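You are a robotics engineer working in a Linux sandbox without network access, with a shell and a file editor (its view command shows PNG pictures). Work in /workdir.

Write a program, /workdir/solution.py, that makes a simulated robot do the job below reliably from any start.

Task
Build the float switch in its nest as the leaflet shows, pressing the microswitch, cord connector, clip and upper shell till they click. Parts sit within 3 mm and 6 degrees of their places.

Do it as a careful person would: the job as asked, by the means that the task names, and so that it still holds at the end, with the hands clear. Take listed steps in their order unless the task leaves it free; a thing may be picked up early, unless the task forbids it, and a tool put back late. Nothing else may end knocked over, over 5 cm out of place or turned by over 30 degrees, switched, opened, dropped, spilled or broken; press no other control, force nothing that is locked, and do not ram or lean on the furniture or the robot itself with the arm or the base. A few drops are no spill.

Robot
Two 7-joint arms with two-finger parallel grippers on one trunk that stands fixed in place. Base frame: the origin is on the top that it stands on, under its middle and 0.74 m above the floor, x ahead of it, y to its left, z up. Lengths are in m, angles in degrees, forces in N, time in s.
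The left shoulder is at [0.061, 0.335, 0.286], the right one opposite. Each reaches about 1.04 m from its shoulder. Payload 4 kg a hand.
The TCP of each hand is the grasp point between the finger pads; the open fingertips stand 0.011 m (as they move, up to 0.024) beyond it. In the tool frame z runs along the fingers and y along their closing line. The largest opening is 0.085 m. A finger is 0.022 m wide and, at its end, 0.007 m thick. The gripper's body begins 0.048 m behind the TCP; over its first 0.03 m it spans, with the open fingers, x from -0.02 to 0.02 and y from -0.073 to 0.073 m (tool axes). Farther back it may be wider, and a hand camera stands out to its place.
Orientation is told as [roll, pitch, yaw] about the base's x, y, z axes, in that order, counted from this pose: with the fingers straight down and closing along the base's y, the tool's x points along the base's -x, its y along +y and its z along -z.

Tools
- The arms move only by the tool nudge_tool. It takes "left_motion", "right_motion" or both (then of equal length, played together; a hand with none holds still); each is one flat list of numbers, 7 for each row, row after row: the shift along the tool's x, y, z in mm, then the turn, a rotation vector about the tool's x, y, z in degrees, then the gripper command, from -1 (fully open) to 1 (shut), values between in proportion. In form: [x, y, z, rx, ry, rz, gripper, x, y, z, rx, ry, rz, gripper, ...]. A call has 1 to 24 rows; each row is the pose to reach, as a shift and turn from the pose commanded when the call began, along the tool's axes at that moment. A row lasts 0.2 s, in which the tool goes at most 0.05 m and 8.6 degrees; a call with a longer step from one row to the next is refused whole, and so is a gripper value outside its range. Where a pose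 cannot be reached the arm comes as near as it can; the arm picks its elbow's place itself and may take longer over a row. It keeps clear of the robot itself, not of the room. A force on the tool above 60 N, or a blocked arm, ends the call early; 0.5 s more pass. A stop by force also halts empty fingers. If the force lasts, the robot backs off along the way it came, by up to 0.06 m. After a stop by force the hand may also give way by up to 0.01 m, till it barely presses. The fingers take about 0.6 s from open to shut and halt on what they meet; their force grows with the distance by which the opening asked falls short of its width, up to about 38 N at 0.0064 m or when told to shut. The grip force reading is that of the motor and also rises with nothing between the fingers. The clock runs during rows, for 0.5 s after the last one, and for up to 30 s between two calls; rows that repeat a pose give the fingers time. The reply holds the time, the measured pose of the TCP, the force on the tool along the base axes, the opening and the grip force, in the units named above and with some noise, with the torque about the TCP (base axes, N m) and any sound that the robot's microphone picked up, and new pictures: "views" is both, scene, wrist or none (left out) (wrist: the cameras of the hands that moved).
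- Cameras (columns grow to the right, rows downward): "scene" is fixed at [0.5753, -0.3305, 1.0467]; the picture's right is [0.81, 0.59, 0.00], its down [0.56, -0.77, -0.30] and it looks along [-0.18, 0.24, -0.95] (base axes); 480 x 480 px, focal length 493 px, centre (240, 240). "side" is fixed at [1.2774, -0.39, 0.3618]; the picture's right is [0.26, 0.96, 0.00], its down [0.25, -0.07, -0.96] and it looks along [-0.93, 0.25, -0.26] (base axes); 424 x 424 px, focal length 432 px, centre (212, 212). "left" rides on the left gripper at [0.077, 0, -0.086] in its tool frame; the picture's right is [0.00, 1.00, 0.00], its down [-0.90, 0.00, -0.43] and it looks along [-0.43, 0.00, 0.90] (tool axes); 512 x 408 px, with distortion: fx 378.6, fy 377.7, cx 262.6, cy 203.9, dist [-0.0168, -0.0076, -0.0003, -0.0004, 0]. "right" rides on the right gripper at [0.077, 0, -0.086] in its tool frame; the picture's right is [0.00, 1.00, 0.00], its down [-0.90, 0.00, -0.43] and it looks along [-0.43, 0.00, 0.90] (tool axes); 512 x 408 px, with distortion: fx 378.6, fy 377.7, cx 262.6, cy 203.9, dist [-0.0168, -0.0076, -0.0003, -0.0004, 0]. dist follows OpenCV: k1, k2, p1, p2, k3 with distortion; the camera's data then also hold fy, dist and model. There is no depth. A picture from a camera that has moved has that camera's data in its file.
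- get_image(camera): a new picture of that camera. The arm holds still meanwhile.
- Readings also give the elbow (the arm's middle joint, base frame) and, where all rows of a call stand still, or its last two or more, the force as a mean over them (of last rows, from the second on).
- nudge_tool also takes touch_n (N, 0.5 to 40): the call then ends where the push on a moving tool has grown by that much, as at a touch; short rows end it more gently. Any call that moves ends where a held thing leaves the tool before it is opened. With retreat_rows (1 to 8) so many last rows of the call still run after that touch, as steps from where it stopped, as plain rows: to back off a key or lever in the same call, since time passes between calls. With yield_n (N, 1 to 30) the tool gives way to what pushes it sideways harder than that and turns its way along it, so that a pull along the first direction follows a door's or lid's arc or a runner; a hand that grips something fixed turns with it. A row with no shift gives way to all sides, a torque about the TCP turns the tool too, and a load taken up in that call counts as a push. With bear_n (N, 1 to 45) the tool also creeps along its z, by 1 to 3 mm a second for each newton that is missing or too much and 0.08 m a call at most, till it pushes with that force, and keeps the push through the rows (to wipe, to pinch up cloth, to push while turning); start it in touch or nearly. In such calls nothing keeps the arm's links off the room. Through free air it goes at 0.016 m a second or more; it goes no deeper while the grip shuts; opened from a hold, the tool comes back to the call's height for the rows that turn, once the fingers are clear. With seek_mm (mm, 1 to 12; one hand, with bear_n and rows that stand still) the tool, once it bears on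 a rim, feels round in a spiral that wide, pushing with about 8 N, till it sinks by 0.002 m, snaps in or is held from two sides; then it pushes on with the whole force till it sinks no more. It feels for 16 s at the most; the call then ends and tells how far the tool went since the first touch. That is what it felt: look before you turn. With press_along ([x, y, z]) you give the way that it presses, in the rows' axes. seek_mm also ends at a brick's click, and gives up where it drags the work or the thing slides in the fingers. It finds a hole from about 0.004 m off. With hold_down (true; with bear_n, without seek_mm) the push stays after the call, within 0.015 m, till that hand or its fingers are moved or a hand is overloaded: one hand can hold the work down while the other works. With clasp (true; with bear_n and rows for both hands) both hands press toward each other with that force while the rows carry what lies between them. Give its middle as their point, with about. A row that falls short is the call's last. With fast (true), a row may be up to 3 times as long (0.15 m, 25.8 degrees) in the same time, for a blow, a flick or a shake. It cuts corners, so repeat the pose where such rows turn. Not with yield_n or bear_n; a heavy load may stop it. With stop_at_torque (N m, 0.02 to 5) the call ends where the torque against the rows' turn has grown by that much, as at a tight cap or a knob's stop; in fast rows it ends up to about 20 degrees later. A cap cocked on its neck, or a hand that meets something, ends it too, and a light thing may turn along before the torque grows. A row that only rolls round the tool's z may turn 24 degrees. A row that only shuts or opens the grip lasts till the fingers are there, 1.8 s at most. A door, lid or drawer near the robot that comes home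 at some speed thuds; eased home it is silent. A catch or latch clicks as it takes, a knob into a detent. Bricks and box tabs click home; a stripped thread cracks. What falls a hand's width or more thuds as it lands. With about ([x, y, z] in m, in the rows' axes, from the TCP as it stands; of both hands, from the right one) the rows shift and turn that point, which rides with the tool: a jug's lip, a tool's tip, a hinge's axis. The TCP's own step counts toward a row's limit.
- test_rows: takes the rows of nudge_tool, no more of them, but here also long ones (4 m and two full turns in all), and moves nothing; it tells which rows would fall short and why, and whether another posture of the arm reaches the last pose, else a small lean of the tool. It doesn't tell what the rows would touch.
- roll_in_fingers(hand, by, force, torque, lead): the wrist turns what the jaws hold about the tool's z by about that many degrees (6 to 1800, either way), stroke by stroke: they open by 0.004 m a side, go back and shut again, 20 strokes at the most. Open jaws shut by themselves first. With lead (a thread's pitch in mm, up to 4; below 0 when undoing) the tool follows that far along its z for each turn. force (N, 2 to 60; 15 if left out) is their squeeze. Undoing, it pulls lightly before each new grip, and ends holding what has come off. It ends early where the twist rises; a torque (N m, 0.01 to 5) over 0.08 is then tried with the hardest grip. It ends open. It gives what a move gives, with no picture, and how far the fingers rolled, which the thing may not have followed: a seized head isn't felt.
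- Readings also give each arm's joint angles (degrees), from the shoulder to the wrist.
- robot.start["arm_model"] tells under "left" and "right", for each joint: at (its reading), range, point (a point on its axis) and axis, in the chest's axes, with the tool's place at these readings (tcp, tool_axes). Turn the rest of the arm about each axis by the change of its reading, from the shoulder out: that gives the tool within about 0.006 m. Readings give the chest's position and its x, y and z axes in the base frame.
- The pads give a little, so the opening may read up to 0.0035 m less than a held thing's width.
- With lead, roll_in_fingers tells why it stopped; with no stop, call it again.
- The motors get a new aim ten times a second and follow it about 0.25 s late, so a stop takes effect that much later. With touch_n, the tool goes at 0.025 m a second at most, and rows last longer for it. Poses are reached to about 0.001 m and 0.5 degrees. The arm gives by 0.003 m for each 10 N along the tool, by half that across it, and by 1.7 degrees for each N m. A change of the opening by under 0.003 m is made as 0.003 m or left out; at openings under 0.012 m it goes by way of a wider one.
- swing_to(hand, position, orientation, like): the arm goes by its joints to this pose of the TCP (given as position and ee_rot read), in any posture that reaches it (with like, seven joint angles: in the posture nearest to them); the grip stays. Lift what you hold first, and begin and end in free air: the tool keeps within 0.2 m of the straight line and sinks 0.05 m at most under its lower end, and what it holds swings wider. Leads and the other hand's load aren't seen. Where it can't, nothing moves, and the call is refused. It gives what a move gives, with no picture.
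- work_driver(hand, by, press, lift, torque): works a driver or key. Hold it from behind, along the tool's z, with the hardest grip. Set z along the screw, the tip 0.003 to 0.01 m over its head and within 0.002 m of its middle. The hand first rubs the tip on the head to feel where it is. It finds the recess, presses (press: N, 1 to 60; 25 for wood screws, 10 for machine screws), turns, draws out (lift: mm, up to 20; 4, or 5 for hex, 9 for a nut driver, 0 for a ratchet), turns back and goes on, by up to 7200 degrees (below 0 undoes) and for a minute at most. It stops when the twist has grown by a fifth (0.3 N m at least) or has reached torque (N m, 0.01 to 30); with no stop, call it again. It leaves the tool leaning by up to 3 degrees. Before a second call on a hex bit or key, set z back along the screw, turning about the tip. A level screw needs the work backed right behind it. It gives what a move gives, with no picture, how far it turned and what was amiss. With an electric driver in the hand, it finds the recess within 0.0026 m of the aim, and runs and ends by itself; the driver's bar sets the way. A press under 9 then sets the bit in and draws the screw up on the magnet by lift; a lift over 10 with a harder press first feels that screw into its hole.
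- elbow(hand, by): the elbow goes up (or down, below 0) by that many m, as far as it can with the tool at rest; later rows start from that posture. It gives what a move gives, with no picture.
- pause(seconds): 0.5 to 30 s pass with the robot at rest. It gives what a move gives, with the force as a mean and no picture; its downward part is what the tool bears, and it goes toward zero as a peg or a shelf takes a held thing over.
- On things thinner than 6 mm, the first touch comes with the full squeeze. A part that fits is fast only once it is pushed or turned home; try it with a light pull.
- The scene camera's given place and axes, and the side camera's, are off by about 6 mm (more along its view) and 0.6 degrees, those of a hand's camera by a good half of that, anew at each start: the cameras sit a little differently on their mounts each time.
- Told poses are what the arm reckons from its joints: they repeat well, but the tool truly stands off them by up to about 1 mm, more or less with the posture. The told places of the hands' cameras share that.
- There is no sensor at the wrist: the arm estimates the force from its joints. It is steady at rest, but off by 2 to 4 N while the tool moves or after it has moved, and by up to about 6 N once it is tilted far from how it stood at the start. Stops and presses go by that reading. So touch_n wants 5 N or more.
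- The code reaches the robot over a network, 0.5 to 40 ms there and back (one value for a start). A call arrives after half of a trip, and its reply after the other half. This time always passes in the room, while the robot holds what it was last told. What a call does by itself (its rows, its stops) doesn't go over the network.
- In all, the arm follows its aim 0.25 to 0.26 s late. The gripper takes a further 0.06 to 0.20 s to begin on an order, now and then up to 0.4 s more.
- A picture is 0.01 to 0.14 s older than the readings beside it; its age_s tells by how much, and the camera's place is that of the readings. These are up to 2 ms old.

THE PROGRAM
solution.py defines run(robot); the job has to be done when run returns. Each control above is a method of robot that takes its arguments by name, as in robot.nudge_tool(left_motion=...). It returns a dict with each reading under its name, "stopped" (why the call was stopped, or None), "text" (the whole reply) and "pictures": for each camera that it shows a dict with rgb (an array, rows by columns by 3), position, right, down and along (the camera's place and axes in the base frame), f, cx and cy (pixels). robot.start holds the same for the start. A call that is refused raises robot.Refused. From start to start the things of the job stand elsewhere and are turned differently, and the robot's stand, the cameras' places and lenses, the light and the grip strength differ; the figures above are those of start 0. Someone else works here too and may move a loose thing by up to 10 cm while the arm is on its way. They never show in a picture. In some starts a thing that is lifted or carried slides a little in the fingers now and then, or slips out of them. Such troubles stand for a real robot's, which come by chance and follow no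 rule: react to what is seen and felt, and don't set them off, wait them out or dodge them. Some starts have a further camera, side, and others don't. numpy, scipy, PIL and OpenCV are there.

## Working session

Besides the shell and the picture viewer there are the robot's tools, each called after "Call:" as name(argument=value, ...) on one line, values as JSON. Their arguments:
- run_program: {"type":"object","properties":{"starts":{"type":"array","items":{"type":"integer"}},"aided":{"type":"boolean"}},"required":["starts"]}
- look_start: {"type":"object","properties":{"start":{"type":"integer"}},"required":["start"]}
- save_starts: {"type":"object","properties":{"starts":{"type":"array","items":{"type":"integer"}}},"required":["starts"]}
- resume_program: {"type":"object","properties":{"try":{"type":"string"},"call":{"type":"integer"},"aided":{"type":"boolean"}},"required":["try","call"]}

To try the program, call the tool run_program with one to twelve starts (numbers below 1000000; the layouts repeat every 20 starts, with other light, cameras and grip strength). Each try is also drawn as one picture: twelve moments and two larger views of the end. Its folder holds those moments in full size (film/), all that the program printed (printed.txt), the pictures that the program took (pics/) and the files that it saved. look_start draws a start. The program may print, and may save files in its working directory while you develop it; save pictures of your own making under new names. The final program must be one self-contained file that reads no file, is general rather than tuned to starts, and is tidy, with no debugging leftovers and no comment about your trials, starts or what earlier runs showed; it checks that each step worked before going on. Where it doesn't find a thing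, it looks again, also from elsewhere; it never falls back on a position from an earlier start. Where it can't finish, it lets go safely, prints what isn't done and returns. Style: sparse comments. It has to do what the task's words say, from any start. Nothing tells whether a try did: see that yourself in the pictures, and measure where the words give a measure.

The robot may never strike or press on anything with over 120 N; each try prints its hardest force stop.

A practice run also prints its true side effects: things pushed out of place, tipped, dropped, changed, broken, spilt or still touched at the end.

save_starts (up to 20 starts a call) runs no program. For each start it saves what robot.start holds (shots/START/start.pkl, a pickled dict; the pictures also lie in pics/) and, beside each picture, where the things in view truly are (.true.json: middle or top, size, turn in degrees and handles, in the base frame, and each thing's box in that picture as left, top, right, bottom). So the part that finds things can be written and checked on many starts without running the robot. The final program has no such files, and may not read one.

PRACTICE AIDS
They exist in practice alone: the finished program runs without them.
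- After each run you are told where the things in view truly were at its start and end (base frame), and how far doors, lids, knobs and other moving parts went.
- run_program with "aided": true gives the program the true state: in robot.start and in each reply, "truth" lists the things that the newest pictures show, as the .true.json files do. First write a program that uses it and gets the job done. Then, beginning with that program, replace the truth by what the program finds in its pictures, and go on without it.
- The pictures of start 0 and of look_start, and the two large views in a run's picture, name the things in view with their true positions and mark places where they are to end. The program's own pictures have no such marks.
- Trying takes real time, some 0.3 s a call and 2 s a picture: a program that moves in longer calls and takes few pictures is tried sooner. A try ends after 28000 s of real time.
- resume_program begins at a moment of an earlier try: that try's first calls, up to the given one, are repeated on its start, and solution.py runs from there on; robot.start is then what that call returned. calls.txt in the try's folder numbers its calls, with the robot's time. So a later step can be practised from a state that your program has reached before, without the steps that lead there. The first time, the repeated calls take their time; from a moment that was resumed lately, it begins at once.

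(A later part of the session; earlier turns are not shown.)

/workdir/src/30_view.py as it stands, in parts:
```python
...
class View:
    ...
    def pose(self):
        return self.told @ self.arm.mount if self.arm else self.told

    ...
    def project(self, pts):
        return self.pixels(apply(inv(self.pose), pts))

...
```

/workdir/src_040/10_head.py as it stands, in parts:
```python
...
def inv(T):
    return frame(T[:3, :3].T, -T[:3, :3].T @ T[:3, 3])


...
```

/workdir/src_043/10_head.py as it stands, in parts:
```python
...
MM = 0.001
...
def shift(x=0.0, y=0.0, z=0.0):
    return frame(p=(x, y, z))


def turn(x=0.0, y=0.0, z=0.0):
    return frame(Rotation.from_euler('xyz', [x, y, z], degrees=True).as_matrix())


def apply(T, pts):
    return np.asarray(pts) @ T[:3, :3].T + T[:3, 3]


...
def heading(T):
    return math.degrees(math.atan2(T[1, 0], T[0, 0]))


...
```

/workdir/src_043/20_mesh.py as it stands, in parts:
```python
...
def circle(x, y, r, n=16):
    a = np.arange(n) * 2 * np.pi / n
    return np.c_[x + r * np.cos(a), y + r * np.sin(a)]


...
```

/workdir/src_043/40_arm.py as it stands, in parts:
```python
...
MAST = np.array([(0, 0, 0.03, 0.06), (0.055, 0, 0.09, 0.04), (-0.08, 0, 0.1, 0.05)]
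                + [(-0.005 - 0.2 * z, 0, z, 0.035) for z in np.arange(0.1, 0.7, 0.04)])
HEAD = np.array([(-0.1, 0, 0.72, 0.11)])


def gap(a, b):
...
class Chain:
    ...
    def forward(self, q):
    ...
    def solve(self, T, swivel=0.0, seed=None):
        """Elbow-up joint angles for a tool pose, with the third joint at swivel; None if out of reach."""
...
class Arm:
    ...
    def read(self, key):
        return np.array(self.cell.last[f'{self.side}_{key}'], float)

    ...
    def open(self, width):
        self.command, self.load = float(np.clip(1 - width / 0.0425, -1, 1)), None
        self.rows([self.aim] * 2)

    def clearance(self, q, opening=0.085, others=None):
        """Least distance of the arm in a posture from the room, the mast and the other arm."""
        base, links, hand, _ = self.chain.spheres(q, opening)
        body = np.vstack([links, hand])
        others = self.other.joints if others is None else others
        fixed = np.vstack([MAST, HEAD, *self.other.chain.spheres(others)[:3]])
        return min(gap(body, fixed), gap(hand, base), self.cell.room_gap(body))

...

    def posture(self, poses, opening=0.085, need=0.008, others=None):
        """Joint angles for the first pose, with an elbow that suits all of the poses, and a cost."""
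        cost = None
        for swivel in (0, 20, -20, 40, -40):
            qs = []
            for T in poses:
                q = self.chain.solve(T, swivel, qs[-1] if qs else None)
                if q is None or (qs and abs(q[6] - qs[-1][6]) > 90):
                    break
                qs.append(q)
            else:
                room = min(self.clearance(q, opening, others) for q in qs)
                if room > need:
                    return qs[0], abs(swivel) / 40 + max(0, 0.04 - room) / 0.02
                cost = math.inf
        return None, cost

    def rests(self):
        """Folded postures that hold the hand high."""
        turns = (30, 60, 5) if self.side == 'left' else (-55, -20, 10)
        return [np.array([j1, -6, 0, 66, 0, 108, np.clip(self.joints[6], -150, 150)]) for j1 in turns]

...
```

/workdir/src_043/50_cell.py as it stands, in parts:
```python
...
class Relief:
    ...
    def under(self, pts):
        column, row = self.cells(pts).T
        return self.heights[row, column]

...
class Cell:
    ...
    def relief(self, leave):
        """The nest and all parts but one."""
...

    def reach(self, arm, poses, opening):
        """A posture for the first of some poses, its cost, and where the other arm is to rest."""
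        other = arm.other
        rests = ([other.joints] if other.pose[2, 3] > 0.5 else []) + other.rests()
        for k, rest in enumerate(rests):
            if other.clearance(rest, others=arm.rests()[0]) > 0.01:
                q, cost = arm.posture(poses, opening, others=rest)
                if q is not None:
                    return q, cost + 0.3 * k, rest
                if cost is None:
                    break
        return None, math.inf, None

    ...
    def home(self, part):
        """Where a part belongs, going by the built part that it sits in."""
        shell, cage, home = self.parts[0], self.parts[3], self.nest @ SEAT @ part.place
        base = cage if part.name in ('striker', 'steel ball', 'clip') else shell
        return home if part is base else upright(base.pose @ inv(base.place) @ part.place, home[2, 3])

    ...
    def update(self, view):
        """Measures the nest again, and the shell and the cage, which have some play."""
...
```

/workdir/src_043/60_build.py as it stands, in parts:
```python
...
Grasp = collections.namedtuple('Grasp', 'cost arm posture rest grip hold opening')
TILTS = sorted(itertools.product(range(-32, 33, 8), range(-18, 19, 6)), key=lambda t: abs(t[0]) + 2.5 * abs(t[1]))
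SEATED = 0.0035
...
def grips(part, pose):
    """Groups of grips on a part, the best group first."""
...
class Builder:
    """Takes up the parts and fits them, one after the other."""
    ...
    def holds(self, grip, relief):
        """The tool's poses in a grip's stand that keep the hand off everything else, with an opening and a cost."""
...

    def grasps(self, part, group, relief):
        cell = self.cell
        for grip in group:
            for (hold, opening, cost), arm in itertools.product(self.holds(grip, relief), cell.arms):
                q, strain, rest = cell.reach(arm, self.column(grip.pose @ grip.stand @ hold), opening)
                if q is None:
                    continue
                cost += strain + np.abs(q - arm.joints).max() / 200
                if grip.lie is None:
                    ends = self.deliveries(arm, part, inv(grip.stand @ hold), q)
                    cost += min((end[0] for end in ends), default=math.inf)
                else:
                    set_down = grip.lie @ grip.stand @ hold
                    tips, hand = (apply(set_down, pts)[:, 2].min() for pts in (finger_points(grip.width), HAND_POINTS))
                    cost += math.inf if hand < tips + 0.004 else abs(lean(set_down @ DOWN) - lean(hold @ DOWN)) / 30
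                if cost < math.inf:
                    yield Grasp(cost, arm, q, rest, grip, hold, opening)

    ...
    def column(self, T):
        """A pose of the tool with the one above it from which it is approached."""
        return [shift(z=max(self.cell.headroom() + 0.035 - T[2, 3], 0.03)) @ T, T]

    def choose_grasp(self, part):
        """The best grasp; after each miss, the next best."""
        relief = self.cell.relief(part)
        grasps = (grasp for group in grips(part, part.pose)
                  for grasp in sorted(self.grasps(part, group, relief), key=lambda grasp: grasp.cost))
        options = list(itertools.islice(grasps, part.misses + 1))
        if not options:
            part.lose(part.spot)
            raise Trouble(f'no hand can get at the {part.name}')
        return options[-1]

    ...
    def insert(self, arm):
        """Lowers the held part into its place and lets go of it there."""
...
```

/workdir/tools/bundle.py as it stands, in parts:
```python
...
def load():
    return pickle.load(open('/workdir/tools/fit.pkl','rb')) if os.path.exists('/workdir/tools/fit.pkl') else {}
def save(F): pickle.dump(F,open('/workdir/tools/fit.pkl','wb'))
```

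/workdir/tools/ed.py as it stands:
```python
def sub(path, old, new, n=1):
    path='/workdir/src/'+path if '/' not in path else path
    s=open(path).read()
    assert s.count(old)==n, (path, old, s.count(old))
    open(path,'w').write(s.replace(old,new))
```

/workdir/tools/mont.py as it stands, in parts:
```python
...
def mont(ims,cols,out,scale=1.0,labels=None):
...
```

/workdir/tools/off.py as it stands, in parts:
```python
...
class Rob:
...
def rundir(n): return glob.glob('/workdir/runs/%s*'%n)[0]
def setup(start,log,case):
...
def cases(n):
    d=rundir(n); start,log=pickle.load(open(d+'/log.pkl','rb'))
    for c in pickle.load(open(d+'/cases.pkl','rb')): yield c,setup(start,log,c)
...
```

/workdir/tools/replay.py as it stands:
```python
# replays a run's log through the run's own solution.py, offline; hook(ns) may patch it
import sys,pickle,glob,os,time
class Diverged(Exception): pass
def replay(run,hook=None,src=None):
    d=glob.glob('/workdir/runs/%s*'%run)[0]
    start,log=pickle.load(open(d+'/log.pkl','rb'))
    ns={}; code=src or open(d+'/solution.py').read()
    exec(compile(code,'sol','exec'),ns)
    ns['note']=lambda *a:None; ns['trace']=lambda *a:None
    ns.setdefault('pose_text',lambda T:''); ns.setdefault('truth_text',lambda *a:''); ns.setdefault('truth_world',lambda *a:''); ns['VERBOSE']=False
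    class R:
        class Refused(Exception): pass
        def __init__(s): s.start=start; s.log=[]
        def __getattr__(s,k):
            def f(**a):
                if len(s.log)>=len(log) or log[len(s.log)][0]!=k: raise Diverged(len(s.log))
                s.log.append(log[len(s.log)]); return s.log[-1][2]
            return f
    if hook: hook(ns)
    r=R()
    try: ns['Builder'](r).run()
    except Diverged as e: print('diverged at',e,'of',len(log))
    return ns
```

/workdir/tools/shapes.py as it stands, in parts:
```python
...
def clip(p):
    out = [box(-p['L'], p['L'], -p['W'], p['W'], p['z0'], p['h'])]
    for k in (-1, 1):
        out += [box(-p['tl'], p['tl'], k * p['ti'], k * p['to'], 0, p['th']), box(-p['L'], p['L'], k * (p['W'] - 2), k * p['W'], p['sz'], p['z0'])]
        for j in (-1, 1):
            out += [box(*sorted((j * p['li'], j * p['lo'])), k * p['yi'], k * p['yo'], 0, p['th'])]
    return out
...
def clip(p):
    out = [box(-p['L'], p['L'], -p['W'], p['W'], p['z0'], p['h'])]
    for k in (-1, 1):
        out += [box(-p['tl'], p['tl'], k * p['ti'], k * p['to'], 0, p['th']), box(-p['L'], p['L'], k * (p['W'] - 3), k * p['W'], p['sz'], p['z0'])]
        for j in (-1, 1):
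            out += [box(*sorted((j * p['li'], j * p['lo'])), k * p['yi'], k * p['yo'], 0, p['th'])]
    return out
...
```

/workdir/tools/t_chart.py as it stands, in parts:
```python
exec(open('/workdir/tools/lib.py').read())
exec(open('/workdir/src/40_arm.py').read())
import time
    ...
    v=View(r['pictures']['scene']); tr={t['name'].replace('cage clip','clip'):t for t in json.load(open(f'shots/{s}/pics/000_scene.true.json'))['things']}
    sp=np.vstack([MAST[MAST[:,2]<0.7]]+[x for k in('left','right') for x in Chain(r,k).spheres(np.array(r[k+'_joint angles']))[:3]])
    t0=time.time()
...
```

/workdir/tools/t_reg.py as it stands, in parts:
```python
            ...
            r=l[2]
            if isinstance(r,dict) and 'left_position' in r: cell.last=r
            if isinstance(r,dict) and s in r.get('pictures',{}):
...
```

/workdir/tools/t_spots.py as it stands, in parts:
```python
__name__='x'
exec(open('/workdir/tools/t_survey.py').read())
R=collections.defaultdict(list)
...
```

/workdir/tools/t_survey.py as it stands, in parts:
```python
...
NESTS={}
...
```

```bash
cd /workdir && ls runs/043_start117/pics | head -60; cat tools/dbg.py | cut -c1-200
```

```text
000_left.json
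000_left.png
000_right.json
000_right.png
000_scene.json
000_scene.png
000_side.json
000_side.png
006_scene.json
006_scene.png
010_left.json
010_left.png
012_left.json
012_left.png
014_left.json
014_left.png
016_left.json
016_left.png
017_left.json
017_left.png
020_left.json
020_left.png
024_left.json
024_left.png
026_left.json
026_left.png
030_left.json
030_left.png
032_left.json
032_left.png
035_left.json
035_left.png
037_left.json
037_left.png
041_left.json
041_left.png
045_left.json
045_left.png
048_left.json
048_left.png
054_right.json
054_right.png
056_right.json
056_right.png
058_right.json
058_right.png
061_right.json
061_right.png
063_right.json
063_right.png
065_right.json
065_right.png
069_right.json
069_right.png
073_right.json
073_right.png
078_right.json
078_right.png
084_right.json
084_right.png


import pickle, time as _time
np.set_printoptions(precision=4, suppress=True, linewidth=170)
def note(*a):
    line = ' '.join(str(round(float(x), 3) if isinstance(x, (float, np.floating)) else x) for x in a)
    with open('notes.txt', 'a') as f: f.write(line + '\n')
    if line.startswith(('TROUBLE no click', 'END')): print(line[:110], flush=True)
def pose_text(T):
    return '(%.1f %.1f %.1f | %.1f %.1f %.1f)' % (*T[:3, 3] * 1000, *Rotation.from_matrix(T[:3, :3]).as_euler('xyz', degrees=True))
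_TRUTH = {}
VERBOSE = False
def truth_text(cell, p):
    t = _TRUTH.get(p.name.replace('clip', 'cage clip'))
    if not t: return ''
    c = apply(inv(cell.nest @ SEAT), t['centre']) * 1000
    return 'TRUE c(%.1f %.1f %.1f) yaw %.0f tilt %s z %s' % (*c, wrap(t['yaw'] - heading(cell.nest)), t['tilt'], t['foot_top_z'])
def truth_world(p):
    t = _TRUTH.get(p.name.replace('clip', 'cage clip'))
    return '' if not t else 'TRUE c(%.1f %.1f %.1f) yaw %s tilt %s z %s' % (*np.multiply(t['centre'], 1000), t['yaw'], t['tilt'], t['foot_top_z'])
_KEYS = ('hardest press', 'stops so far', 'time', 'left_', 'right_', 'left joints', 'right joints', 'chest', 'picture', 'truth')
def trace(cell, name, a):
    extra = [l for l in cell.last['text'].split('\n') if l and not l.startswith(_KEYS)]
    if extra: note('   [%s t=%.1f]' % (name, cell.last['time']), ' / '.join(extra)[:400])
_run = run
_CASES = []
_astray = Cell.recognise_astray
def _spy_astray(cell, view, part):
    case = dict(part=part.name, first=len(cell.robot.log) - 1, nest=cell.nest, leaflet=cell.leaflet, side=view.arm.side,
                parts={p.name: (p.pose, p.spot) for p in cell.parts}, built=[p.name for p in cell.built], mount=view.arm.mount)
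    t0 = _time.process_time()
    T = _astray(cell, view, part)
    case.update(second=len(cell.robot.log) - 1, found=T, truth=_TRUTH.get(part.name.replace('clip', 'cage clip')))
    note('astray took', _time.process_time() - t0, 'views', case['first'], case['second'])
    _CASES.append(case)
    return T
Cell.recognise_astray = _spy_astray
REPLAY = None
class _Spy:
    def __init__(s, robot):
        s.r = robot; s.start = robot.start; s.Refused = robot.Refused; s.log = []; s.old = []
        if REPLAY:
            import glob
            s.start, old = pickle.load(open(glob.glob('/workdir/runs/' + REPLAY[0])[0] + '/log.pkl', 'rb'))
            s.old = old[:REPLAY[1]]
    def __getattr__(s, k):
        def f(**a):
            if len(s.log) < len(s.old):
                k0, a0, o = s.old[len(s.log)]
                if k0 != k: raise SystemExit('replay diverged at %d: %s / %s' % (len(s.log), k0, k))
                if len(s.log) == len(s.old) - 1: note('>>>>> LIVE')
            else:
                o = getattr(s.r, k)(**a)
            for t in o.get('truth', []) or []: _TRUTH[t['name']] = t
            s.log.append((k, a, o))
            return o
        return f
def run(robot):
    spy = _Spy(robot); t0 = _time.time()
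    try:
        _run(spy)
    finally:
        note('END sim time', max([o.get('time', 0) for _, _, o in spy.log] + [0]), 'calls', len(spy.log), 'real', round(_time.time() - t0))
        pickle.dump(_CASES, open('cases.pkl', 'wb'))
        pickle.dump((dict(spy.start), spy.log), open('log.pkl', 'wb'))
```

```bash
cd /workdir && cat tools/t_rest.py | cut -c1-220; cat tools/mont.py; python3 - <<'E'
import sys; sys.path.insert(0,'/workdir/tools')
from PIL import Image
import glob
fs=sorted(glob.glob('/workdir/runs/043_start117/pics/*_right.png'))
print([f.split('/')[-1] for f in fs[:16]])
ims=[Image.open(f) for f in fs[7:11]]
W=Image.new('RGB',(1024,816))
for i,im in enumerate(ims): W.paste(im,(512*(i%2),408*(i//2)))
W.save('/workdir/view/m117.png')
E
```

```text
import sys,time
sys.path.insert(0,'tools')
from replay import *
import numpy as np
class Stop(Exception): pass
def hook(ns):
    B=ns['Builder']; orig=B.resting_place
    def rp(self,arm):
        globals().update({k:v for k,v in ns.items() if not k.startswith('__')})
        cell,load,part=self.cell,arm.load,arm.load.part
        print('nest',cell.nest[:3,3],heading(cell.nest),'leaflet',cell.leaflet[:3,3],heading(cell.leaflet),[a.chain.foot for a in cell.arms])
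        relief=cell.relief(part)
        spots=sorted(self.free_places(part,relief),key=lambda p: np.linalg.norm(p - arm.pose[:3, 3]) + np.linalg.norm(p - cell.nest[:3, 3]) / 2)
        print(len(spots)); print(np.round(np.array(spots)[:130:5,:2],3).tolist())
        for a in cell.arms:
            for flip in (0,180):
                T=cell.home(part)@shift(0,0,0.02)@turn(z=flip)@DOWN
                print(a.side,flip,cell.reach(a,self.column(T),0.04)[1], a.posture(self.column(T),0.04,others=a.other.rests()[0]))
        for spot in spots[:120:4]:
            row=[]
            for yaw in (0,180,90,270):
                pose=shift(*spot)@turn(z=heading(cell.nest)+yaw)
                q,cost,rest=cell.reach(arm,self.column(pose@inv(load.pose)),load.width+0.01)
                gs=list(self.grasps(part,next(grips(part,pose)),relief))
                row.append('%.1f:%s'%(cost,[(g.arm.side[0],round(g.cost,1)) for g in gs]))
            print(np.round(spot[:2],3),row)
        t=time.time(); r=orig(self,arm); print(r[0][:3,3],heading(r[0]),time.time()-t)
        import os; os._exit(0)
    B.resting_place=rp
replay(sys.argv[1],hook)
import sys,cv2,numpy as np
def mont(ims,cols,out,scale=1.0,labels=None):
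    ims=[cv2.resize(i,None,fx=scale,fy=scale,interpolation=cv2.INTER_CUBIC if scale>1 else cv2.INTER_AREA) if scale!=1 else i.copy() for i in ims]
    h=max(i.shape[0] for i in ims); w=max(i.shape[1] for i in ims)
    rows=(len(ims)+cols-1)//cols
    M=np.zeros((rows*h,cols*w,3),np.uint8)
    for k,i in enumerate(ims):
        if i.ndim==2: i=cv2.cvtColor(i,cv2.COLOR_GRAY2BGR)
        if labels: cv2.putText(i,str(labels[k]),(3,14),0,0.5,(0,255,255),1)
        M[k//cols*h:k//cols*h+i.shape[0],k%cols*w:k%cols*w+i.shape[1]]=i
    cv2.imwrite(out,M)
if __name__=='__main__':
    out,cols,scale=sys.argv[1],int(sys.argv[2]),float(sys.argv[3])
    fs=sys.argv[4:]
    mont([cv2.imread(f) for f in fs],cols,out,scale,[f.replace('/pics','')[-28:] for f in fs])
['000_right.png', '054_right.png', '056_right.png', '058_right.png', '061_right.png', '063_right.png', '065_right.png', '069_right.png', '073_right.png', '078_right.png', '084_right.png', '089_right.png', '094_right.png', '099_right.png', '104_right.png', '109_right.png']
```

View /workdir/view/m117.png

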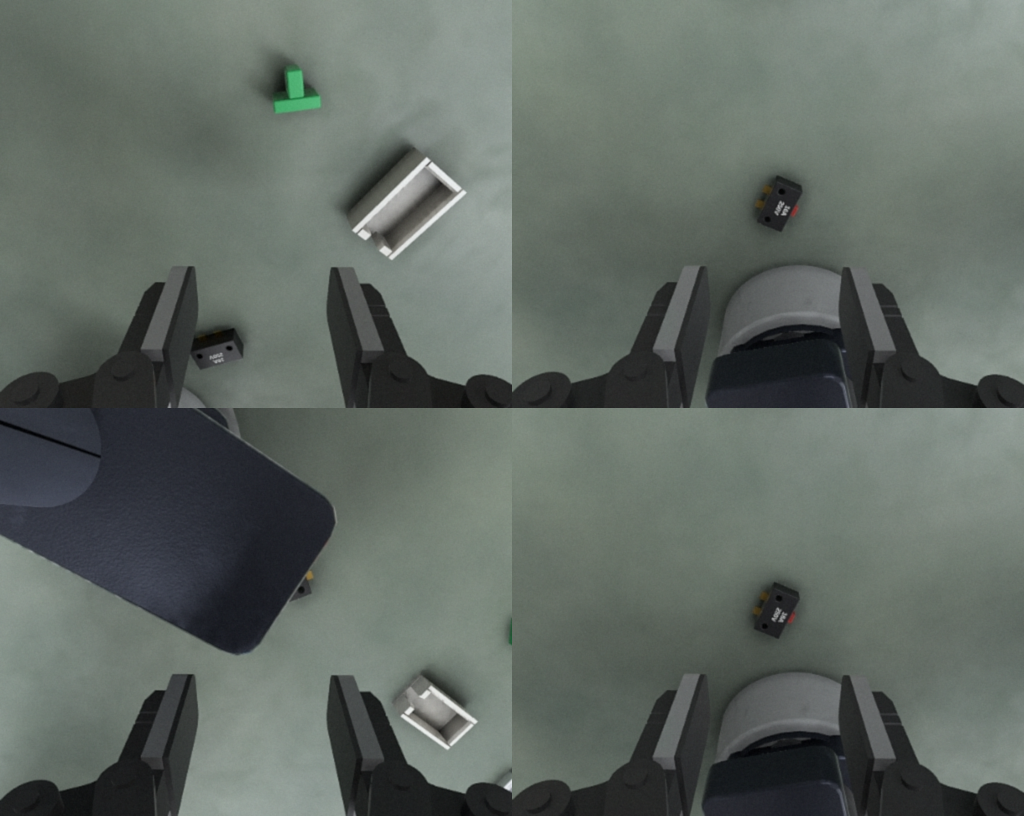

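```bash
cd /workdir && cat tools/replay.py tools/cellstub.py | cut -c1-220; ls shots | wc -l; ls shots/1000 shots/1000/pics; python3 -c "
import json;print(json.dumps(json.load(open('shots/1000/pics/000_scene.true.json')))[:1500])"; cat tools/t_survey.py | cut -c1-200
```

```text
# replays a run's log through the run's own solution.py, offline; hook(ns) may patch it
import sys,pickle,glob,os,time
class Diverged(Exception): pass
def replay(run,hook=None,src=None):
    d=glob.glob('/workdir/runs/%s*'%run)[0]
    start,log=pickle.load(open(d+'/log.pkl','rb'))
    ns={}; code=src or open(d+'/solution.py').read()
    exec(compile(code,'sol','exec'),ns)
    ns['note']=lambda *a:None; ns['trace']=lambda *a:None
    ns.setdefault('pose_text',lambda T:''); ns.setdefault('truth_text',lambda *a:''); ns.setdefault('truth_world',lambda *a:''); ns['VERBOSE']=False
    class R:
        class Refused(Exception): pass
        def __init__(s): s.start=start; s.log=[]
        def __getattr__(s,k):
            def f(**a):
                if len(s.log)>=len(log) or log[len(s.log)][0]!=k: raise Diverged(len(s.log))
                s.log.append(log[len(s.log)]); return s.log[-1][2]
            return f
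    if hook: hook(ns)
    r=R()
    try: ns['Builder'](r).run()
    except Diverged as e: print('diverged at',e,'of',len(log))
    return ns
import pickle
class Cell:
    def __init__(self, robot):
        self.robot = robot; self.last = robot.start
        self.arms = [Arm(self, 'right'), Arm(self, 'left')]
        t = {t['name']: t for t in robot.start['truth']}['leaflet']
        self.leaflet = shift(*t['centre'][:2], 0) @ turn(z=t['yaw']) @ shift(y=-0.0965)
    def call(self, name, **a):
        self.last = getattr(self.robot, name)(**a)
        if self.last['stopped']: print('STOP', self.last['stopped'])
        return self.last
    def room_gap(self, s):
        u, v, z = apply(inv(self.leaflet), s[:, :3]).T
        d = np.max([z * 0.451 - v * 0.892, z - 0.265, np.abs(u) - 0.21], axis=0)
        return (d - s[:, 3]).min()
CAM = frame(np.array([[0, 1, 0], [-0.903, 0, -0.43], [-0.43, 0, 0.903]]).T, (0.077, 0, -0.086))
119
shots/1000:
pics
start.pkl

shots/1000/pics:
000_left.json
000_left.png
000_left.true.json
000_right.json
000_right.png
000_right.true.json
000_scene.json
000_scene.png
000_scene.true.json
000_side.json
000_side.png
000_side.true.json
{"time_s": 0.0, "things": [{"name": "lower shell", "centre": [0.15, 0.067, 0.009], "size": [0.102, 0.052, 0.017], "yaw": -81.0, "tilt": 0, "foot_top_z": [0.0, 0.017], "box": [255, 374, 293, 423]}, {"name": "ball cage", "centre": [0.26, -0.038, 0.008], "size": [0.046, 0.027, 0.016], "yaw": 13.0, "tilt": 0, "foot_top_z": [0.0, 0.016], "box": [254, 311, 280, 333]}, {"name": "striker", "centre": [0.405, -0.215, 0.01], "size": [0.016, 0.019, 0.02], "yaw": -114.0, "tilt": 0, "foot_top_z": [0.0, 0.02], "box": [264, 209, 273, 220]}, {"name": "steel ball", "centre": [0.501, -0.2, 0.01], "size": [0.019, 0.019, 0.019], "yaw": -26.0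, "tilt": 0, "foot_top_z": [0.0, 0.019], "box": [227, 186, 236, 195]}, {"name": "microswitch", "centre": [0.28, -0.171, 0.005], "size": [0.019, 0.028, 0.01], "yaw": 154.0, "tilt": 0, "foot_top_z": [0.0, 0.011], "box": [293, 262, 309, 274]}, {"name": "cord connector", "centre": [0.424, 0.046, 0.008], "size": [0.03, 0.016, 0.016], "yaw": -91.0, "tilt": 0, "foot_top_z": [0.0, 0.016], "box": [177, 292, 189, 304]}, {"name": "cage clip", "centre": [0.721, -0.03, 0.008], "size": [0.052, 0.033, 0.016], "yaw": 28.0, "tilt": 0, "foot_top_z": [0.0, 0.016], "box": [90, 174, 117, 193]}, {"name": "upper shell", "centre": [0.514, -0.35, 0.014], "size": [0.106, 0.057, 0.028], "yaw": -64.0, "tilt": 0, "foot_top_z": [0.0, 0.029], "box": [256, 114, 285, 162]}, {"name": "leaflet", "centre": [0.433, 0.254, 0.133], "size": [0.42, 0.193, 0.265], "yaw": -5.0, "tilt": 0, "foot_top_z":
exec(open('/workdir/tools/off.py').read())
import json
NESTS={}
for d in sorted(glob.glob('/workdir/runs/0[2-9]*')):
    if os.path.exists(d+'/notes.txt'):
        l=[l for l in open(d+'/notes.txt') if l.startswith('nest (') and '[' in l]
        if l:
            v=[float(x) for x in l[-1].replace('(',' ').replace(')',' ').replace('|',' ').split()[1:7]]
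            NESTS[int(d.split('start')[1])%20]=shift(v[0]*MM,v[1]*MM)@turn(z=v[5])
def shots():
    for s in sorted(int(x) for x in os.listdir('/workdir/shots')):
        start=pickle.load(open('/workdir/shots/%d/start.pkl'%s,'rb'))
        truth={}
        for f in glob.glob('/workdir/shots/%d/pics/*.true.json'%s): truth.update({t['name'].replace('cage clip','clip'):t for t in json.load(open(f))['things']})
        r=Rob(); r.start=start; r.log=[]; cell=Cell(r)
        v=View(start['pictures']['scene']); v.body=cell.body()
        yield s,cell,v,truth
if __name__=='__main__':
  for s,cell,v,truth in shots():
    ch=cell.chart(v); T,sc=ch.nest(); N=NESTS[s%20]
    dn=np.linalg.norm((T-N)[:3,3])/MM; an=abs(wrap(heading(T)-heading(N)))
    t=truth['leaflet']; Lt=shift(*t['centre'][:2])@turn(z=t['yaw'])@shift(0,-0.103)
    out=[]
    light,red,blue=np.moveaxis(ch.colour,2,0)
    for thr in (0.055,0.075,0.09,1):
        paper=np.clip(np.minimum(light/0.12-1.2,(thr-blue)/0.02),-1,1)
        patches=[(oblong(-230,230,-25,15),-1),(oblong(-210,210,0,15),1.7)]
        def faces(pts,yaw):
            across,depth=np.moveaxis((pts-N[:3,3])@turn(z=yaw)[:3,:2],2,0)
            return (0.06<depth)&(depth<0.45)&(np.abs(across)<0.35)
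        near=lambda pts,yaw:(abs(wrap(yaw-t['yaw']))<7)&(abs((pts-Lt[:3,3])@Lt[:3,1])<0.025)
        a=ch.pattern(paper,patches,t['yaw']+np.arange(-4,5,2),lambda p,y:faces(p,y)&near(p,y))
        b=ch.pattern(paper,patches,range(0,360,6),lambda p,y:faces(p,y)&~(abs(wrap(y-t['yaw']))<15)|faces(p,y)&(abs((p-Lt[:3,3])@Lt[:3,1])>0.04))
        out.append('%.2f/%.2f'%(a[1],b[1]))
    print(s,'nest %.2f %3.0f %3.0f'%(sc,dn,an),'leaf',*out,'off',(apply(inv(Lt),a[0][:3,3])[:2]/MM).round(),flush=True)
```

```bash
cd /workdir && cat > tools/t_mc.py <<'E'
# how often has a part that was moved by up to 10 cm no grasp?
exec(open('/workdir/tools/t_survey.py').read().split("if __name__")[0])
import multiprocessing as mp
VERBOSE=False
for d in sorted(glob.glob('/workdir/runs/04*')):
    if os.path.exists(d+'/notes.txt'):
        l=[l for l in open(d+'/notes.txt') if l.startswith('nest (') and '[' in l]
        if l:
            v=[float(x) for x in l[-1].replace('(',' ').replace(')',' ').replace('|',' ').split()[1:7]]
            NESTS[int(d.split('start')[1])%20]=shift(v[0]*MM,v[1]*MM)@turn(z=v[5])
def scene(s):
    start=pickle.load(open('/workdir/shots/%d/start.pkl'%s,'rb')); truth={}
    for f in glob.glob('/workdir/shots/%d/pics/*.true.json'%s): truth.update({t['name'].replace('cage clip','clip'):t for t in json.load(open(f))['things']})
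    r=Rob(); r.start=start; r.log=[]; b=Builder(r); cell=b.cell
    cell.nest=NESTS[s%20]; t=truth['leaflet']; cell.leaflet=shift(*t['centre'][:2])@turn(z=t['yaw'])@shift(0,-0.103)
    cell.last=dict(start)
    for a in cell.arms:
        q=a.rests()[0]; T=a.chain.forward(q)[0]
        cell.last[a.side+'_joint angles']=q; cell.last[a.side+'_position']=T[:3,3]
    for p in cell.parts:
        if p.name in truth:
            t=truth[p.name]; p.pose=shift(*t['centre'][:2])@turn(z=t['yaw'])@shift(*-p.model.middle[:2]); p.spot=p.pose[:3,3]
    return b,cell
def ready(cell,k):
    cell.built=[]
    for p in cell.parts[:k]:
        p.pose=cell.home(p); cell.built.append(p)
def free(cell,part,T):
    pts=apply(T,part.model.vertices)
    if cell.relief(part).under(pts).any(): return False
    if np.linalg.norm(pts[:,:2],axis=1).min()<0.05: return False
    l=apply(inv(cell.leaflet),pts)
    return not ((l[:,1]>-0.003)&(abs(l[:,0])<0.215)).any()
def one(s):
    rng=np.random.default_rng(s); b,cell=scene(s); out=[]
    for k,part in enumerate(cell.parts):
        if part.pose is None: part.pose=cell.nest; continue
        P=part.pose; ready(cell,k)
        for _ in range(int(os.environ.get('N',2))):
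            a=rng.uniform(0,6.283); d=rng.uniform(0.05,0.1)
            T=shift(d*math.cos(a),d*math.sin(a))@P@turn(z=0 if part.round else rng.uniform(-25,25))
            if not free(cell,part,T): continue
            part.pose=T; part.spot=T[:3,3]; t0=time.time()
            try: g=b.choose_grasp(part); res='direct' if g.grip.lie is None else 'tilt %s w%.0f'%(g.grip.tilt,g.grip.width/MM)
            except Trouble: res='NONE'
            out.append((s,part.name,T[:2,3].round(3).tolist(),round(heading(T)),res,round(time.time()-t0,1)))
    return out
if __name__=='__main__':
    S=[s for s in sorted(int(x) for x in os.listdir('/workdir/shots')) if s%20 in NESTS]
    with mp.Pool(2) as p: R=sum(p.map(one,S,1),[])
    print(len(R),collections.Counter(r[4].split()[0] for r in R))
    for r in R:
        if r[4]=='NONE' or r[5]>8: print(r)
    pickle.dump(R,open('/tmp/mc.pkl','wb'))
E
time OMP_NUM_THREADS=1 OPENBLAS_NUM_THREADS=1 python3 tools/t_mc.py
```

```text
1576 Counter({'direct': 1321, 'tilt': 236, 'NONE': 19})
(5, 'lower shell', [0.038, -0.272], 13, 'NONE', 5.6)
(5, 'striker', [0.088, -0.299], 75, 'NONE', 13.6)
(7, 'lower shell', [0.096, -0.018], 36, 'NONE', 9.7)
(8, 'lower shell', [0.101, -0.033], -108, 'NONE', 8.1)
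(1013, 'lower shell', [0.124, -0.026], 26, 'tilt (32, 6) w53', 10.0)
(1015, 'microswitch', [0.074, -0.032], -31, 'NONE', 10.1)
(1020, 'lower shell', [0.136, 0.014], -84, 'NONE', 7.4)
(1021, 'lower shell', [0.372, 0.12], 172, 'NONE', 10.2)
(1021, 'lower shell', [0.454, 0.12], 170, 'NONE', 11.2)
(1025, 'lower shell', [0.043, -0.26], -5, 'NONE', 5.9)
(1025, 'steel ball', [0.143, -0.338], -153, 'tilt (-24, 0) w19', 9.9)
(1035, 'clip', [0.112, -0.339], 116, 'NONE', 6.0)
(1038, 'steel ball', [0.101, -0.275], 32, 'tilt (32, 0) w19', 15.1)
(1040, 'lower shell', [0.125, 0.012], -64, 'NONE', 7.7)
(1045, 'lower shell', [0.045, -0.24], 23, 'NONE', 5.0)
(1066, 'upper shell', [0.89, -0.123], -72, 'NONE', 0.3)
(1067, 'microswitch', [0.063, 0.06], -151, 'NONE', 10.2)
(1067, 'ball cage', [0.121, -0.013], 60, 'tilt (16, 0) w46', 8.3)
(1075, 'clip', [0.093, -0.324], 150, 'NONE', 7.7)
(1077, 'microswitch', [0.092, 0.02], 11, 'NONE', 11.9)
(1085, 'lower shell', [0.051, -0.245], 23, 'NONE', 5.0)
(1087, 'ball cage', [0.106, -0.011], 27, 'NONE', 20.7)
(1088, 'lower shell', [0.107, -0.039], -116, 'NONE', 7.7)
(1102, 'striker', [0.11, 0.01], -46, 'tilt (-32, -18) w15', 25.0)
real	4m42.725s
user	8m50.855s
sys	0m4.112s
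```

```bash
cd /workdir && cat > tools/t_mc2.py <<'E'
exec(open('/workdir/tools/t_mc.py').read().split("if __name__=='__main__':\n    S")[0])
R=[r for r in pickle.load(open('/tmp/mc.pkl','rb')) if r[4]=='NONE']+[(117,'microswitch',[0.0965,-0.0065],52,'NONE',0)]
if 'wide' in sys.argv: TILTS = sorted(itertools.product(range(-56, 57, 8), range(-18, 19, 6)), key=lambda t: abs(t[0]) + 2.5 * abs(t[1]))
def two(r):
    b,cell=scene(1017 if r[0]==117 else r[0]); k=[p.name for p in cell.parts].index(r[1]); part=cell.parts[k]
    for p in cell.parts:
        if p.pose is None: p.pose=cell.nest
    ready(cell,k); part.pose=shift(*r[2])@turn(z=r[3]); part.spot=part.pose[:3,3]; t0=time.time()
    try: g=b.choose_grasp(part); res='tilt %s w%.0f %s %s'%(g.grip.tilt,g.grip.width/MM,g.arm.side,g.posture.round())
    except Trouble: res='NONE'
    return r[:4],res,round(time.time()-t0,1)
with mp.Pool(2) as p:
    for x in p.map(two,R,1): print(x)
E
time OMP_NUM_THREADS=1 OPENBLAS_NUM_THREADS=1 python3 tools/t_mc2.py wide
```

```text
((5, 'lower shell', [0.038, -0.272], 13), 'NONE', 10.0)
((5, 'striker', [0.088, -0.299], 75), 'NONE', 23.1)
((7, 'lower shell', [0.096, -0.018], 36), 'NONE', 14.1)
((8, 'lower shell', [0.101, -0.033], -108), 'NONE', 11.1)
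((1015, 'microswitch', [0.074, -0.032], -31), 'NONE', 12.9)
((1020, 'lower shell', [0.136, 0.014], -84), 'tilt (-40, -6) w52 right [81. 55.  0. 74.  3. 91. 11.]', 3.5)
((1021, 'lower shell', [0.372, 0.12], 172), 'NONE', 14.5)
((1021, 'lower shell', [0.454, 0.12], 170), 'NONE', 13.9)
((1025, 'lower shell', [0.043, -0.26], -5), 'NONE', 9.9)
((1035, 'clip', [0.112, -0.339], 116), 'NONE', 11.2)
((1040, 'lower shell', [0.125, 0.012], -64), 'NONE', 11.3)
((1045, 'lower shell', [0.045, -0.24], 23), 'NONE', 10.2)
((1066, 'upper shell', [0.89, -0.123], -72), 'NONE', 0.8)
((1067, 'microswitch', [0.063, 0.06], -151), 'NONE', 15.8)
((1075, 'clip', [0.093, -0.324], 150), 'NONE', 14.0)
((1077, 'microswitch', [0.092, 0.02], 11), 'NONE', 17.1)
((1085, 'lower shell', [0.051, -0.245], 23), 'NONE', 9.4)
((1087, 'ball cage', [0.106, -0.011], 27), 'tilt (56, 12) w27 left [ 41.  50.   0. 111. -46.  69. 156.]', 11.3)
((1088, 'lower shell', [0.107, -0.039], -116), 'NONE', 12.3)
((117, 'microswitch', [0.0965, -0.0065], 52), 'NONE', 14.0)
real	2m4.450s
user	3m58.439s
sys	0m0.189s
```

```bash
cd /workdir && cat > tools/t_mc3.py <<'E'
exec(open('/workdir/tools/t_mc.py').read().split("if __name__=='__main__':\n    S")[0])
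R=[(117,'microswitch',[0.0965,-0.0065],52,'NONE',0)]+[r for r in pickle.load(open('/tmp/mc.pkl','rb')) if r[4]=='NONE']
TILTS = sorted(itertools.product(range(-56, 57, 8), range(-18, 19, 6)), key=lambda t: abs(t[0]) + 2.5 * abs(t[1]))
def two(r):
    b,cell=scene(1017 if r[0]==117 else r[0]); k=[p.name for p in cell.parts].index(r[1]); part=cell.parts[k]
    for p in cell.parts:
        if p.pose is None: p.pose=cell.nest
    ready(cell,k); part.pose=shift(*r[2])@turn(z=r[3]); part.spot=part.pose[:3,3]; relief=cell.relief(part); best=[]; nh=0
    for group in grips(part,part.pose):
        for grip in group:
            for hold,opening,_ in b.holds(grip,relief):
                nh+=1
                for arm in cell.arms:
                    for sw in (0,40,-40):
                        Ts=b.column(grip.pose@grip.stand@hold)
                        qs=[arm.chain.solve(T,sw) for T in Ts]
                        if qs[1] is None: continue
                        c=[None if q is None else round(arm.clearance(q,opening)/MM,1) for q in qs]
                        best.append((c[1],c[0],grip.tilt,round(grip.width/MM),arm.side,sw))
    best.sort(key=lambda x:-x[0]); both=sorted([x for x in best if x[1] is not None],key=lambda x:-min(x[:2]))
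    return r[:4],nh,best[:1],both[:1]
with mp.Pool(2) as p:
    for x in p.map(two,R,1): print(str(x).replace('np.float64',''))
E
time OMP_NUM_THREADS=1 OPENBLAS_NUM_THREADS=1 python3 tools/t_mc3.py
```

```text
((117, 'microswitch', [0.0965, -0.0065], 52), 226, [((28.8), (-0.1), (48, -6), 22, 'left', 0)], [((15.3), (1.8), (56, -6), 22, 'left', -40)])
((5, 'lower shell', [0.038, -0.272], 13), 201, [((-12.8), (-11.6), (-56, -6), 52, 'right', -40)], [((-12.8), (-11.6), (-56, -6), 52, 'right', -40)])
((5, 'striker', [0.088, -0.299], 75), 588, [((-9.5), (-7.3), (56, 18), 18, 'right', 40)], [((-9.5), (-7.3), (56, 18), 18, 'right', 40)])
((7, 'lower shell', [0.096, -0.018], 36), 202, [((20.3), (-11.2), (56, 12), 53, 'right', -40)], [((20.3), (-11.2), (56, 12), 53, 'right', -40)])
((8, 'lower shell', [0.101, -0.033], -108), 199, [((0.4), (-27.2), (-40, -6), 52, 'right', 0)], [((-17.9), (-16.9), (40, -12), 53, 'left', 0)])
((1015, 'microswitch', [0.074, -0.032], -31), 226, [((26.9), (-4.5), (56, -6), 28, 'left', 0)], [((23.2), (-0.9), (56, 6), 28, 'left', 0)])
((1020, 'lower shell', [0.136, 0.014], -84), 202, [((21.5), (7.1), (-32, -6), 52, 'right', 0)], [((8.8), (8.6), (-40, -6), 52, 'right', 0)])
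((1021, 'lower shell', [0.372, 0.12], 172), 202, [((1.9), (29.0), (-40, -12), 53, 'right', 0)], [((1.9), (29.0), (-40, -12), 53, 'right', 0)])
((1021, 'lower shell', [0.454, 0.12], 170), 202, [((6.6), (34.7), (-40, -6), 52, 'right', 0)], [((6.6), (34.7), (-40, -6), 52, 'right', 0)])
((1025, 'lower shell', [0.043, -0.26], -5), 202, [((3.0), (3.9), (-56, -6), 52, 'left', 40)], [((3.0), (3.9), (-56, -6), 52, 'left', 40)])
((1035, 'clip', [0.112, -0.339], 116), 376, [((-5.5), (-2.1), (56, 12), 52, 'right', 40)], [((-5.5), (-2.1), (56, 12), 52, 'right', 40)])
((1040, 'lower shell', [0.125, 0.012], -64), 202, [((26.5), (-2.0), (56, -12), 53, 'left', 40)], [((26.5), (-2.0), (56, -12), 53, 'left', 40)])
((1045, 'lower shell', [0.045, -0.24], 23), 202, [((-0.9), (0.8), (56, -12), 53, 'right', 40)], [((-0.9), (0.8), (56, -12), 53, 'right', 40)])
((1066, 'upper shell', [0.89, -0.123], -72), 324, [((-2.1), (24.1), (-56, 18), 58, 'left', 0)], [((-2.1), (24.1), (-56, 18), 58, 'left', 0)])
((1067, 'microswitch', [0.063, 0.06], -151), 225, [((28.6), (5.4), (-56, 6), 28, 'right', 0)], [((28.6), (5.4), (-56, 6), 28, 'right', 0)])
((1075, 'clip', [0.093, -0.324], 150), 376, [((-20.3), (-15.6), (-56, 18), 33, 'right', 40)], [((-20.3), (-15.6), (-56, 18), 33, 'right', 40)])
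((1077, 'microswitch', [0.092, 0.02], 11), 223, [((37.6), (5.6), (56, 0), 28, 'right', 0)], [((36.7), (7.2), (56, -6), 28, 'right', 0)])
((1085, 'lower shell', [0.051, -0.245], 23), 202, [((-3.9), (-2.0), (56, -12), 53, 'right', 40)], [((-3.9), (-2.0), (56, -12), 53, 'right', 40)])
((1087, 'ball cage', [0.106, -0.011], 27), 467, [((36.4), (3.7), (56, 0), 27, 'right', 0)], [((35.4), (10.8), (56, 18), 27, 'right', 40)])
((1088, 'lower shell', [0.107, -0.039], -116), 202, [((11.3), (-15.4), (-48, -6), 52, 'right', 40)], [((11.3), (-15.4), (-48, -6), 52, 'right', 40)])
real	0m32.000s
user	0m59.022s
sys	0m0.148s
```

```bash
cd /workdir && cat > tools/t_mast.py <<'E'
exec(open('/workdir/tools/off.py').read())
d=rundir('043_start117'); start,log=pickle.load(open(d+'/log.pkl','rb')); C=pickle.load(open(d+'/cases.pkl','rb'))
ims=[]
for k in (0,1,2,3,6,9):
    b,cell,part,v1,v2=setup(start,log,C[k])
    for v in ((v1,v2) if k==0 else (v2,)):
        im=np.ascontiguousarray(v.rgb[...,::-1]).astype(np.uint8)
        im=np.clip(im.astype(float)*1.6,0,255).astype(np.uint8)
        for *c,r in MAST[:5]:
            x,y,z=apply(inv(v.pose),c)
            if z>r:
                u,w=v.project([c])[0]; cv2.circle(im,(int(u),int(w)),int(v.f[0]*r/math.sqrt(z*z-r*r)),(0,255,255),1)
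        print(k,v.pose[:3,3].round(3))
        ims.append(im)
mont(ims[:6],2,'/workdir/view/mast.png')
E
python3 tools/t_mast.py
```

```text
0 [ 0.186 -0.027  0.2  ]
0 [0.042 0.017 0.209]
1 [0.041 0.018 0.209]
2 [0.042 0.016 0.209]
3 [0.042 0.017 0.21 ]
6 [0.04  0.015 0.209]
9 [0.039 0.015 0.209]
```

View /workdir/view/mast.png

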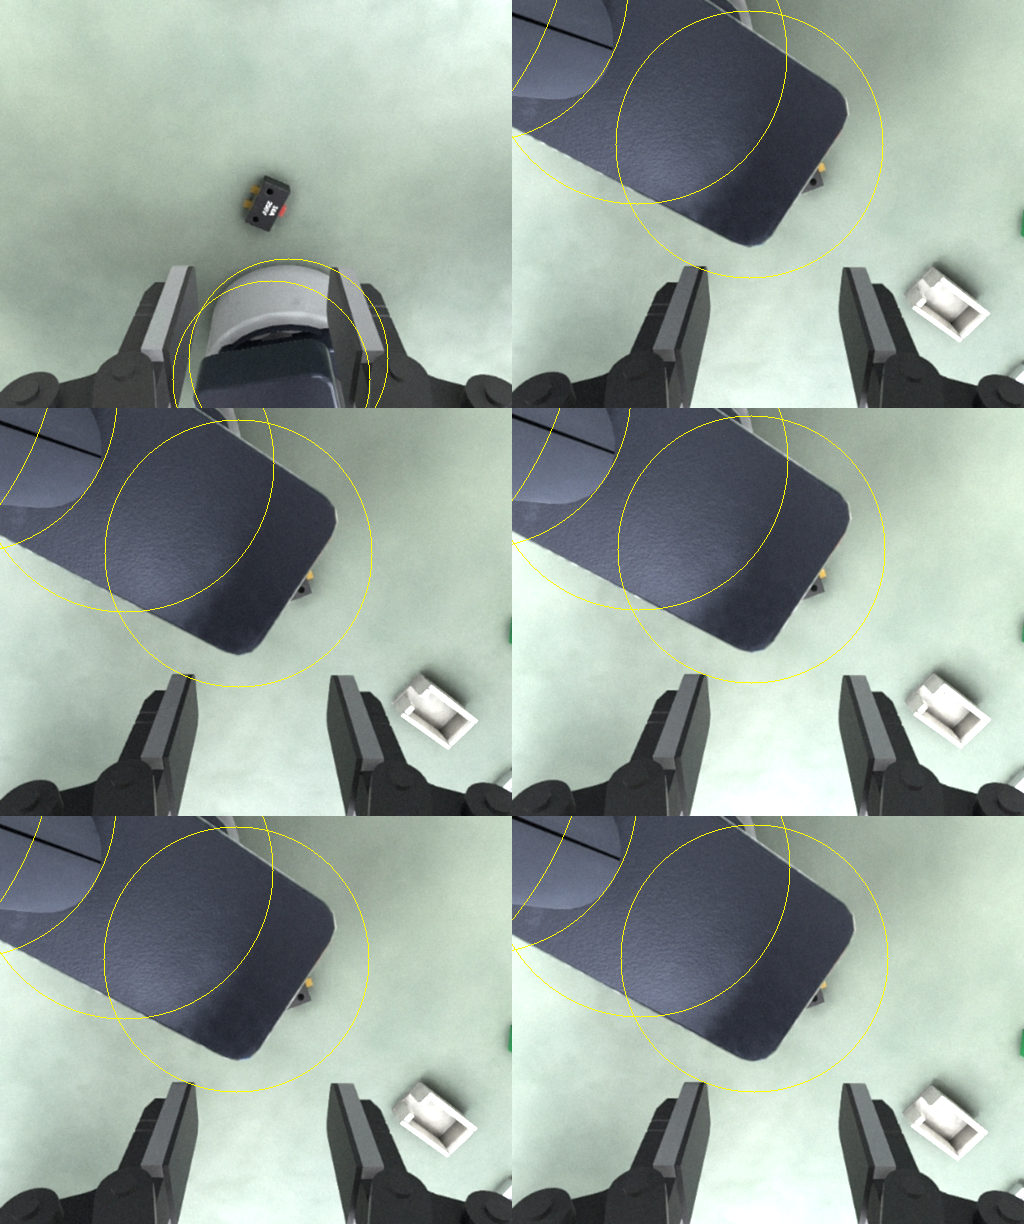

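```bash
cd /workdir && python3 - <<'E'
exec(open('tools/ed.py').read())
sub('60_build.py', "itertools.product(range(-32, 33, 8), range(-18, 19, 6))", "itertools.product(range(-56, 57, 8), range(-18, 19, 6))")
sub('40_arm.py', "def posture(self, poses, opening=0.085, need=0.008, others=None):", "def posture(self, poses, opening, need, others):")
sub('40_arm.py', "HEAD = np.array([(-0.1, 0, 0.72, 0.11)])\n", "HEAD = np.array([(-0.1, 0, 0.72, 0.11)])\nMARGIN = 0.008\n")
sub('50_cell.py', "def reach(self, arm, poses, opening):", "def reach(self, arm, poses, opening, margin=MARGIN):")
sub('50_cell.py', "arm.posture(poses, opening, others=rest)", "arm.posture(poses, opening, margin, rest)")
sub('60_build.py', "def grasps(self, part, group, relief):", "def grasps(self, part, group, relief, margin=MARGIN):")
sub('60_build.py', "self.column(grip.pose @ grip.stand @ hold), opening)", "self.column(grip.pose @ grip.stand @ hold), opening, margin)")
sub('60_build.py', '''        """The best grasp; after each miss, the next best."""
        relief = self.cell.relief(part)
        grasps = (grasp for group in grips(part, part.pose)
                  for grasp in sorted(self.grasps(part, group, relief), key=lambda grasp: grasp.cost))
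''', '''        """The best grasp; after each miss, the next best. Tight ones come last."""
        relief = self.cell.relief(part)
        grasps = (grasp for margin in (MARGIN, -0.002) for group in grips(part, part.pose)
                  for grasp in sorted(self.grasps(part, group, relief, margin), key=lambda grasp: grasp.cost))
''')
E
grep -n "posture(" src/*.py; time OMP_NUM_THREADS=1 OPENBLAS_NUM_THREADS=1 python3 tools/t_mc2.py
```

```text
src/40_arm.py:313:    def posture(self, poses, opening, need, others):
src/50_cell.py:106:                q, cost = arm.posture(poses, opening, margin, rest)
((5, 'lower shell', [0.038, -0.272], 13), 'NONE', 19.5)
((5, 'striker', [0.088, -0.299], 75), 'NONE', 43.3)
((7, 'lower shell', [0.096, -0.018], 36), 'NONE', 27.6)
((8, 'lower shell', [0.101, -0.033], -108), 'NONE', 20.6)
((1015, 'microswitch', [0.074, -0.032], -31), 'tilt (56, 6) w28 left [ 66.  61.   0.  76. -23.  95. 157.]', 23.5)
((1020, 'lower shell', [0.136, 0.014], -84), 'tilt (-40, -6) w52 right [81. 55.  0. 74.  3. 91. 11.]', 3.3)
((1021, 'lower shell', [0.372, 0.12], 172), 'tilt (0, -6) w52 left [ 37.  31.   0. 111.   8.  41. -35.]', 14.9)
((1021, 'lower shell', [0.454, 0.12], 170), 'tilt (0, 0) w52 right [ 47.  52.   0.  65.   0.  62. -57.]', 13.7)
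((1025, 'lower shell', [0.043, -0.26], -5), 'tilt (-48, 0) w52 right [147.  42. -20. 134.  22.  57. 166.]', 12.5)
((1035, 'clip', [0.112, -0.339], 116), 'NONE', 22.1)
((1040, 'lower shell', [0.125, 0.012], -64), 'tilt (56, -12) w53 left [ 55.  63. -20.  76.  -2.  97. 165.]', 21.1)
((1045, 'lower shell', [0.045, -0.24], 23), 'tilt (56, -12) w53 left [ 50.  54. -20. 105. -76.  42. 157.]', 18.3)
((1066, 'upper shell', [0.89, -0.123], -72), 'NONE', 1.4)
((1067, 'microswitch', [0.063, 0.06], -151), 'tilt (-32, 0) w28 right [ 72.  44.   0.  94. -23.  68. -29.]', 16.1)
((1075, 'clip', [0.093, -0.324], 150), 'NONE', 25.5)
((1077, 'microswitch', [0.092, 0.02], 11), 'tilt (32, 0) w28 left [ 53.  32.   0. 125. -42.  46. 151.]', 18.4)
((1085, 'lower shell', [0.051, -0.245], 23), 'NONE', 17.8)
((1087, 'ball cage', [0.106, -0.011], 27), 'tilt (56, 12) w27 left [ 41.  50.   0. 111. -46.  69. 156.]', 10.2)
((1088, 'lower shell', [0.107, -0.039], -116), 'NONE', 21.6)
((117, 'microswitch', [0.0965, -0.0065], 52), 'tilt (48, 0) w22 left [ 64.  53.   0.  86. -19.  85. 163.]', 23.6)
real	3m12.363s
user	6m11.743s
sys	0m0.134s
```

```bash
cd /workdir && python3 - <<'E'
exec(open('tools/ed.py').read())
sub('60_build.py', "for margin in (MARGIN, -0.002)", "for margin in (MARGIN, 0)")
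sub('40_arm.py', "def posture(self, poses, opening, need, others):", "def posture(self, poses, opening, margin, others):")
sub('40_arm.py', "if room > need:\n                    return qs[0]", "if room > margin:\n                    return qs[0]")
E
python3 tools/build.py
```

```text
1978 lines
```

Call:
run_program(starts=[117])

```text
start 117: the program ran to its end; ended at 380 s after 247 calls; force stops 0; side effects: none; picture: runs/044_start117/film.png
truly, at the start (base frame, m): lower shell middle [0.237, -0.215, 0.009], turned -153.0 degrees; ball cage middle [0.228, -0.037, 0.008], turned 174.0 degrees; striker middle [0.246, 0.037, 0.01], turned 39.0 degrees; steel ball middle [0.603, -0.134, 0.01], turned -58.0 degrees; microswitch middle [0.188, 0.02, 0.005], turned 32.0 degrees; cord connector middle [0.335, -0.267, 0.008], turned -166.0 degrees; cage clip middle [0.464, -0.175, 0.008], turned -143.0 degrees; upper shell middle [0.488, 0.031, 0.014], turned -61.0 degrees; leaflet middle [0.425, 0.257, 0.133], turned -8.0 degrees
truly, at the end (base frame, m): lower shell middle [0.402, -0.1, 0.017], turned 0.0 degrees; ball cage middle [0.384, -0.099, 0.02], turned 0.0 degrees; striker middle [0.406, -0.1, 0.025], turned -2.0 degrees; steel ball middle [0.381, -0.099, 0.024], turned -39.0 degrees; microswitch middle [0.424, -0.1, 0.023], turned 0.0 degrees; cord connector middle [0.46, -0.1, 0.022], turned 0.0 degrees; cage clip middle [0.384, -0.099, 0.032], turned 180.0 degrees; upper shell middle [0.402, -0.1, 0.032], turned 0.0 degrees
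Trouble: the steel ball slipped out of the fingers
Trouble: stopped in row 2 (right hand): the held thing left the tool; the commanded pose is now the measured one
The float switch is built.
END sim time 380.1 calls 247 real 304
```

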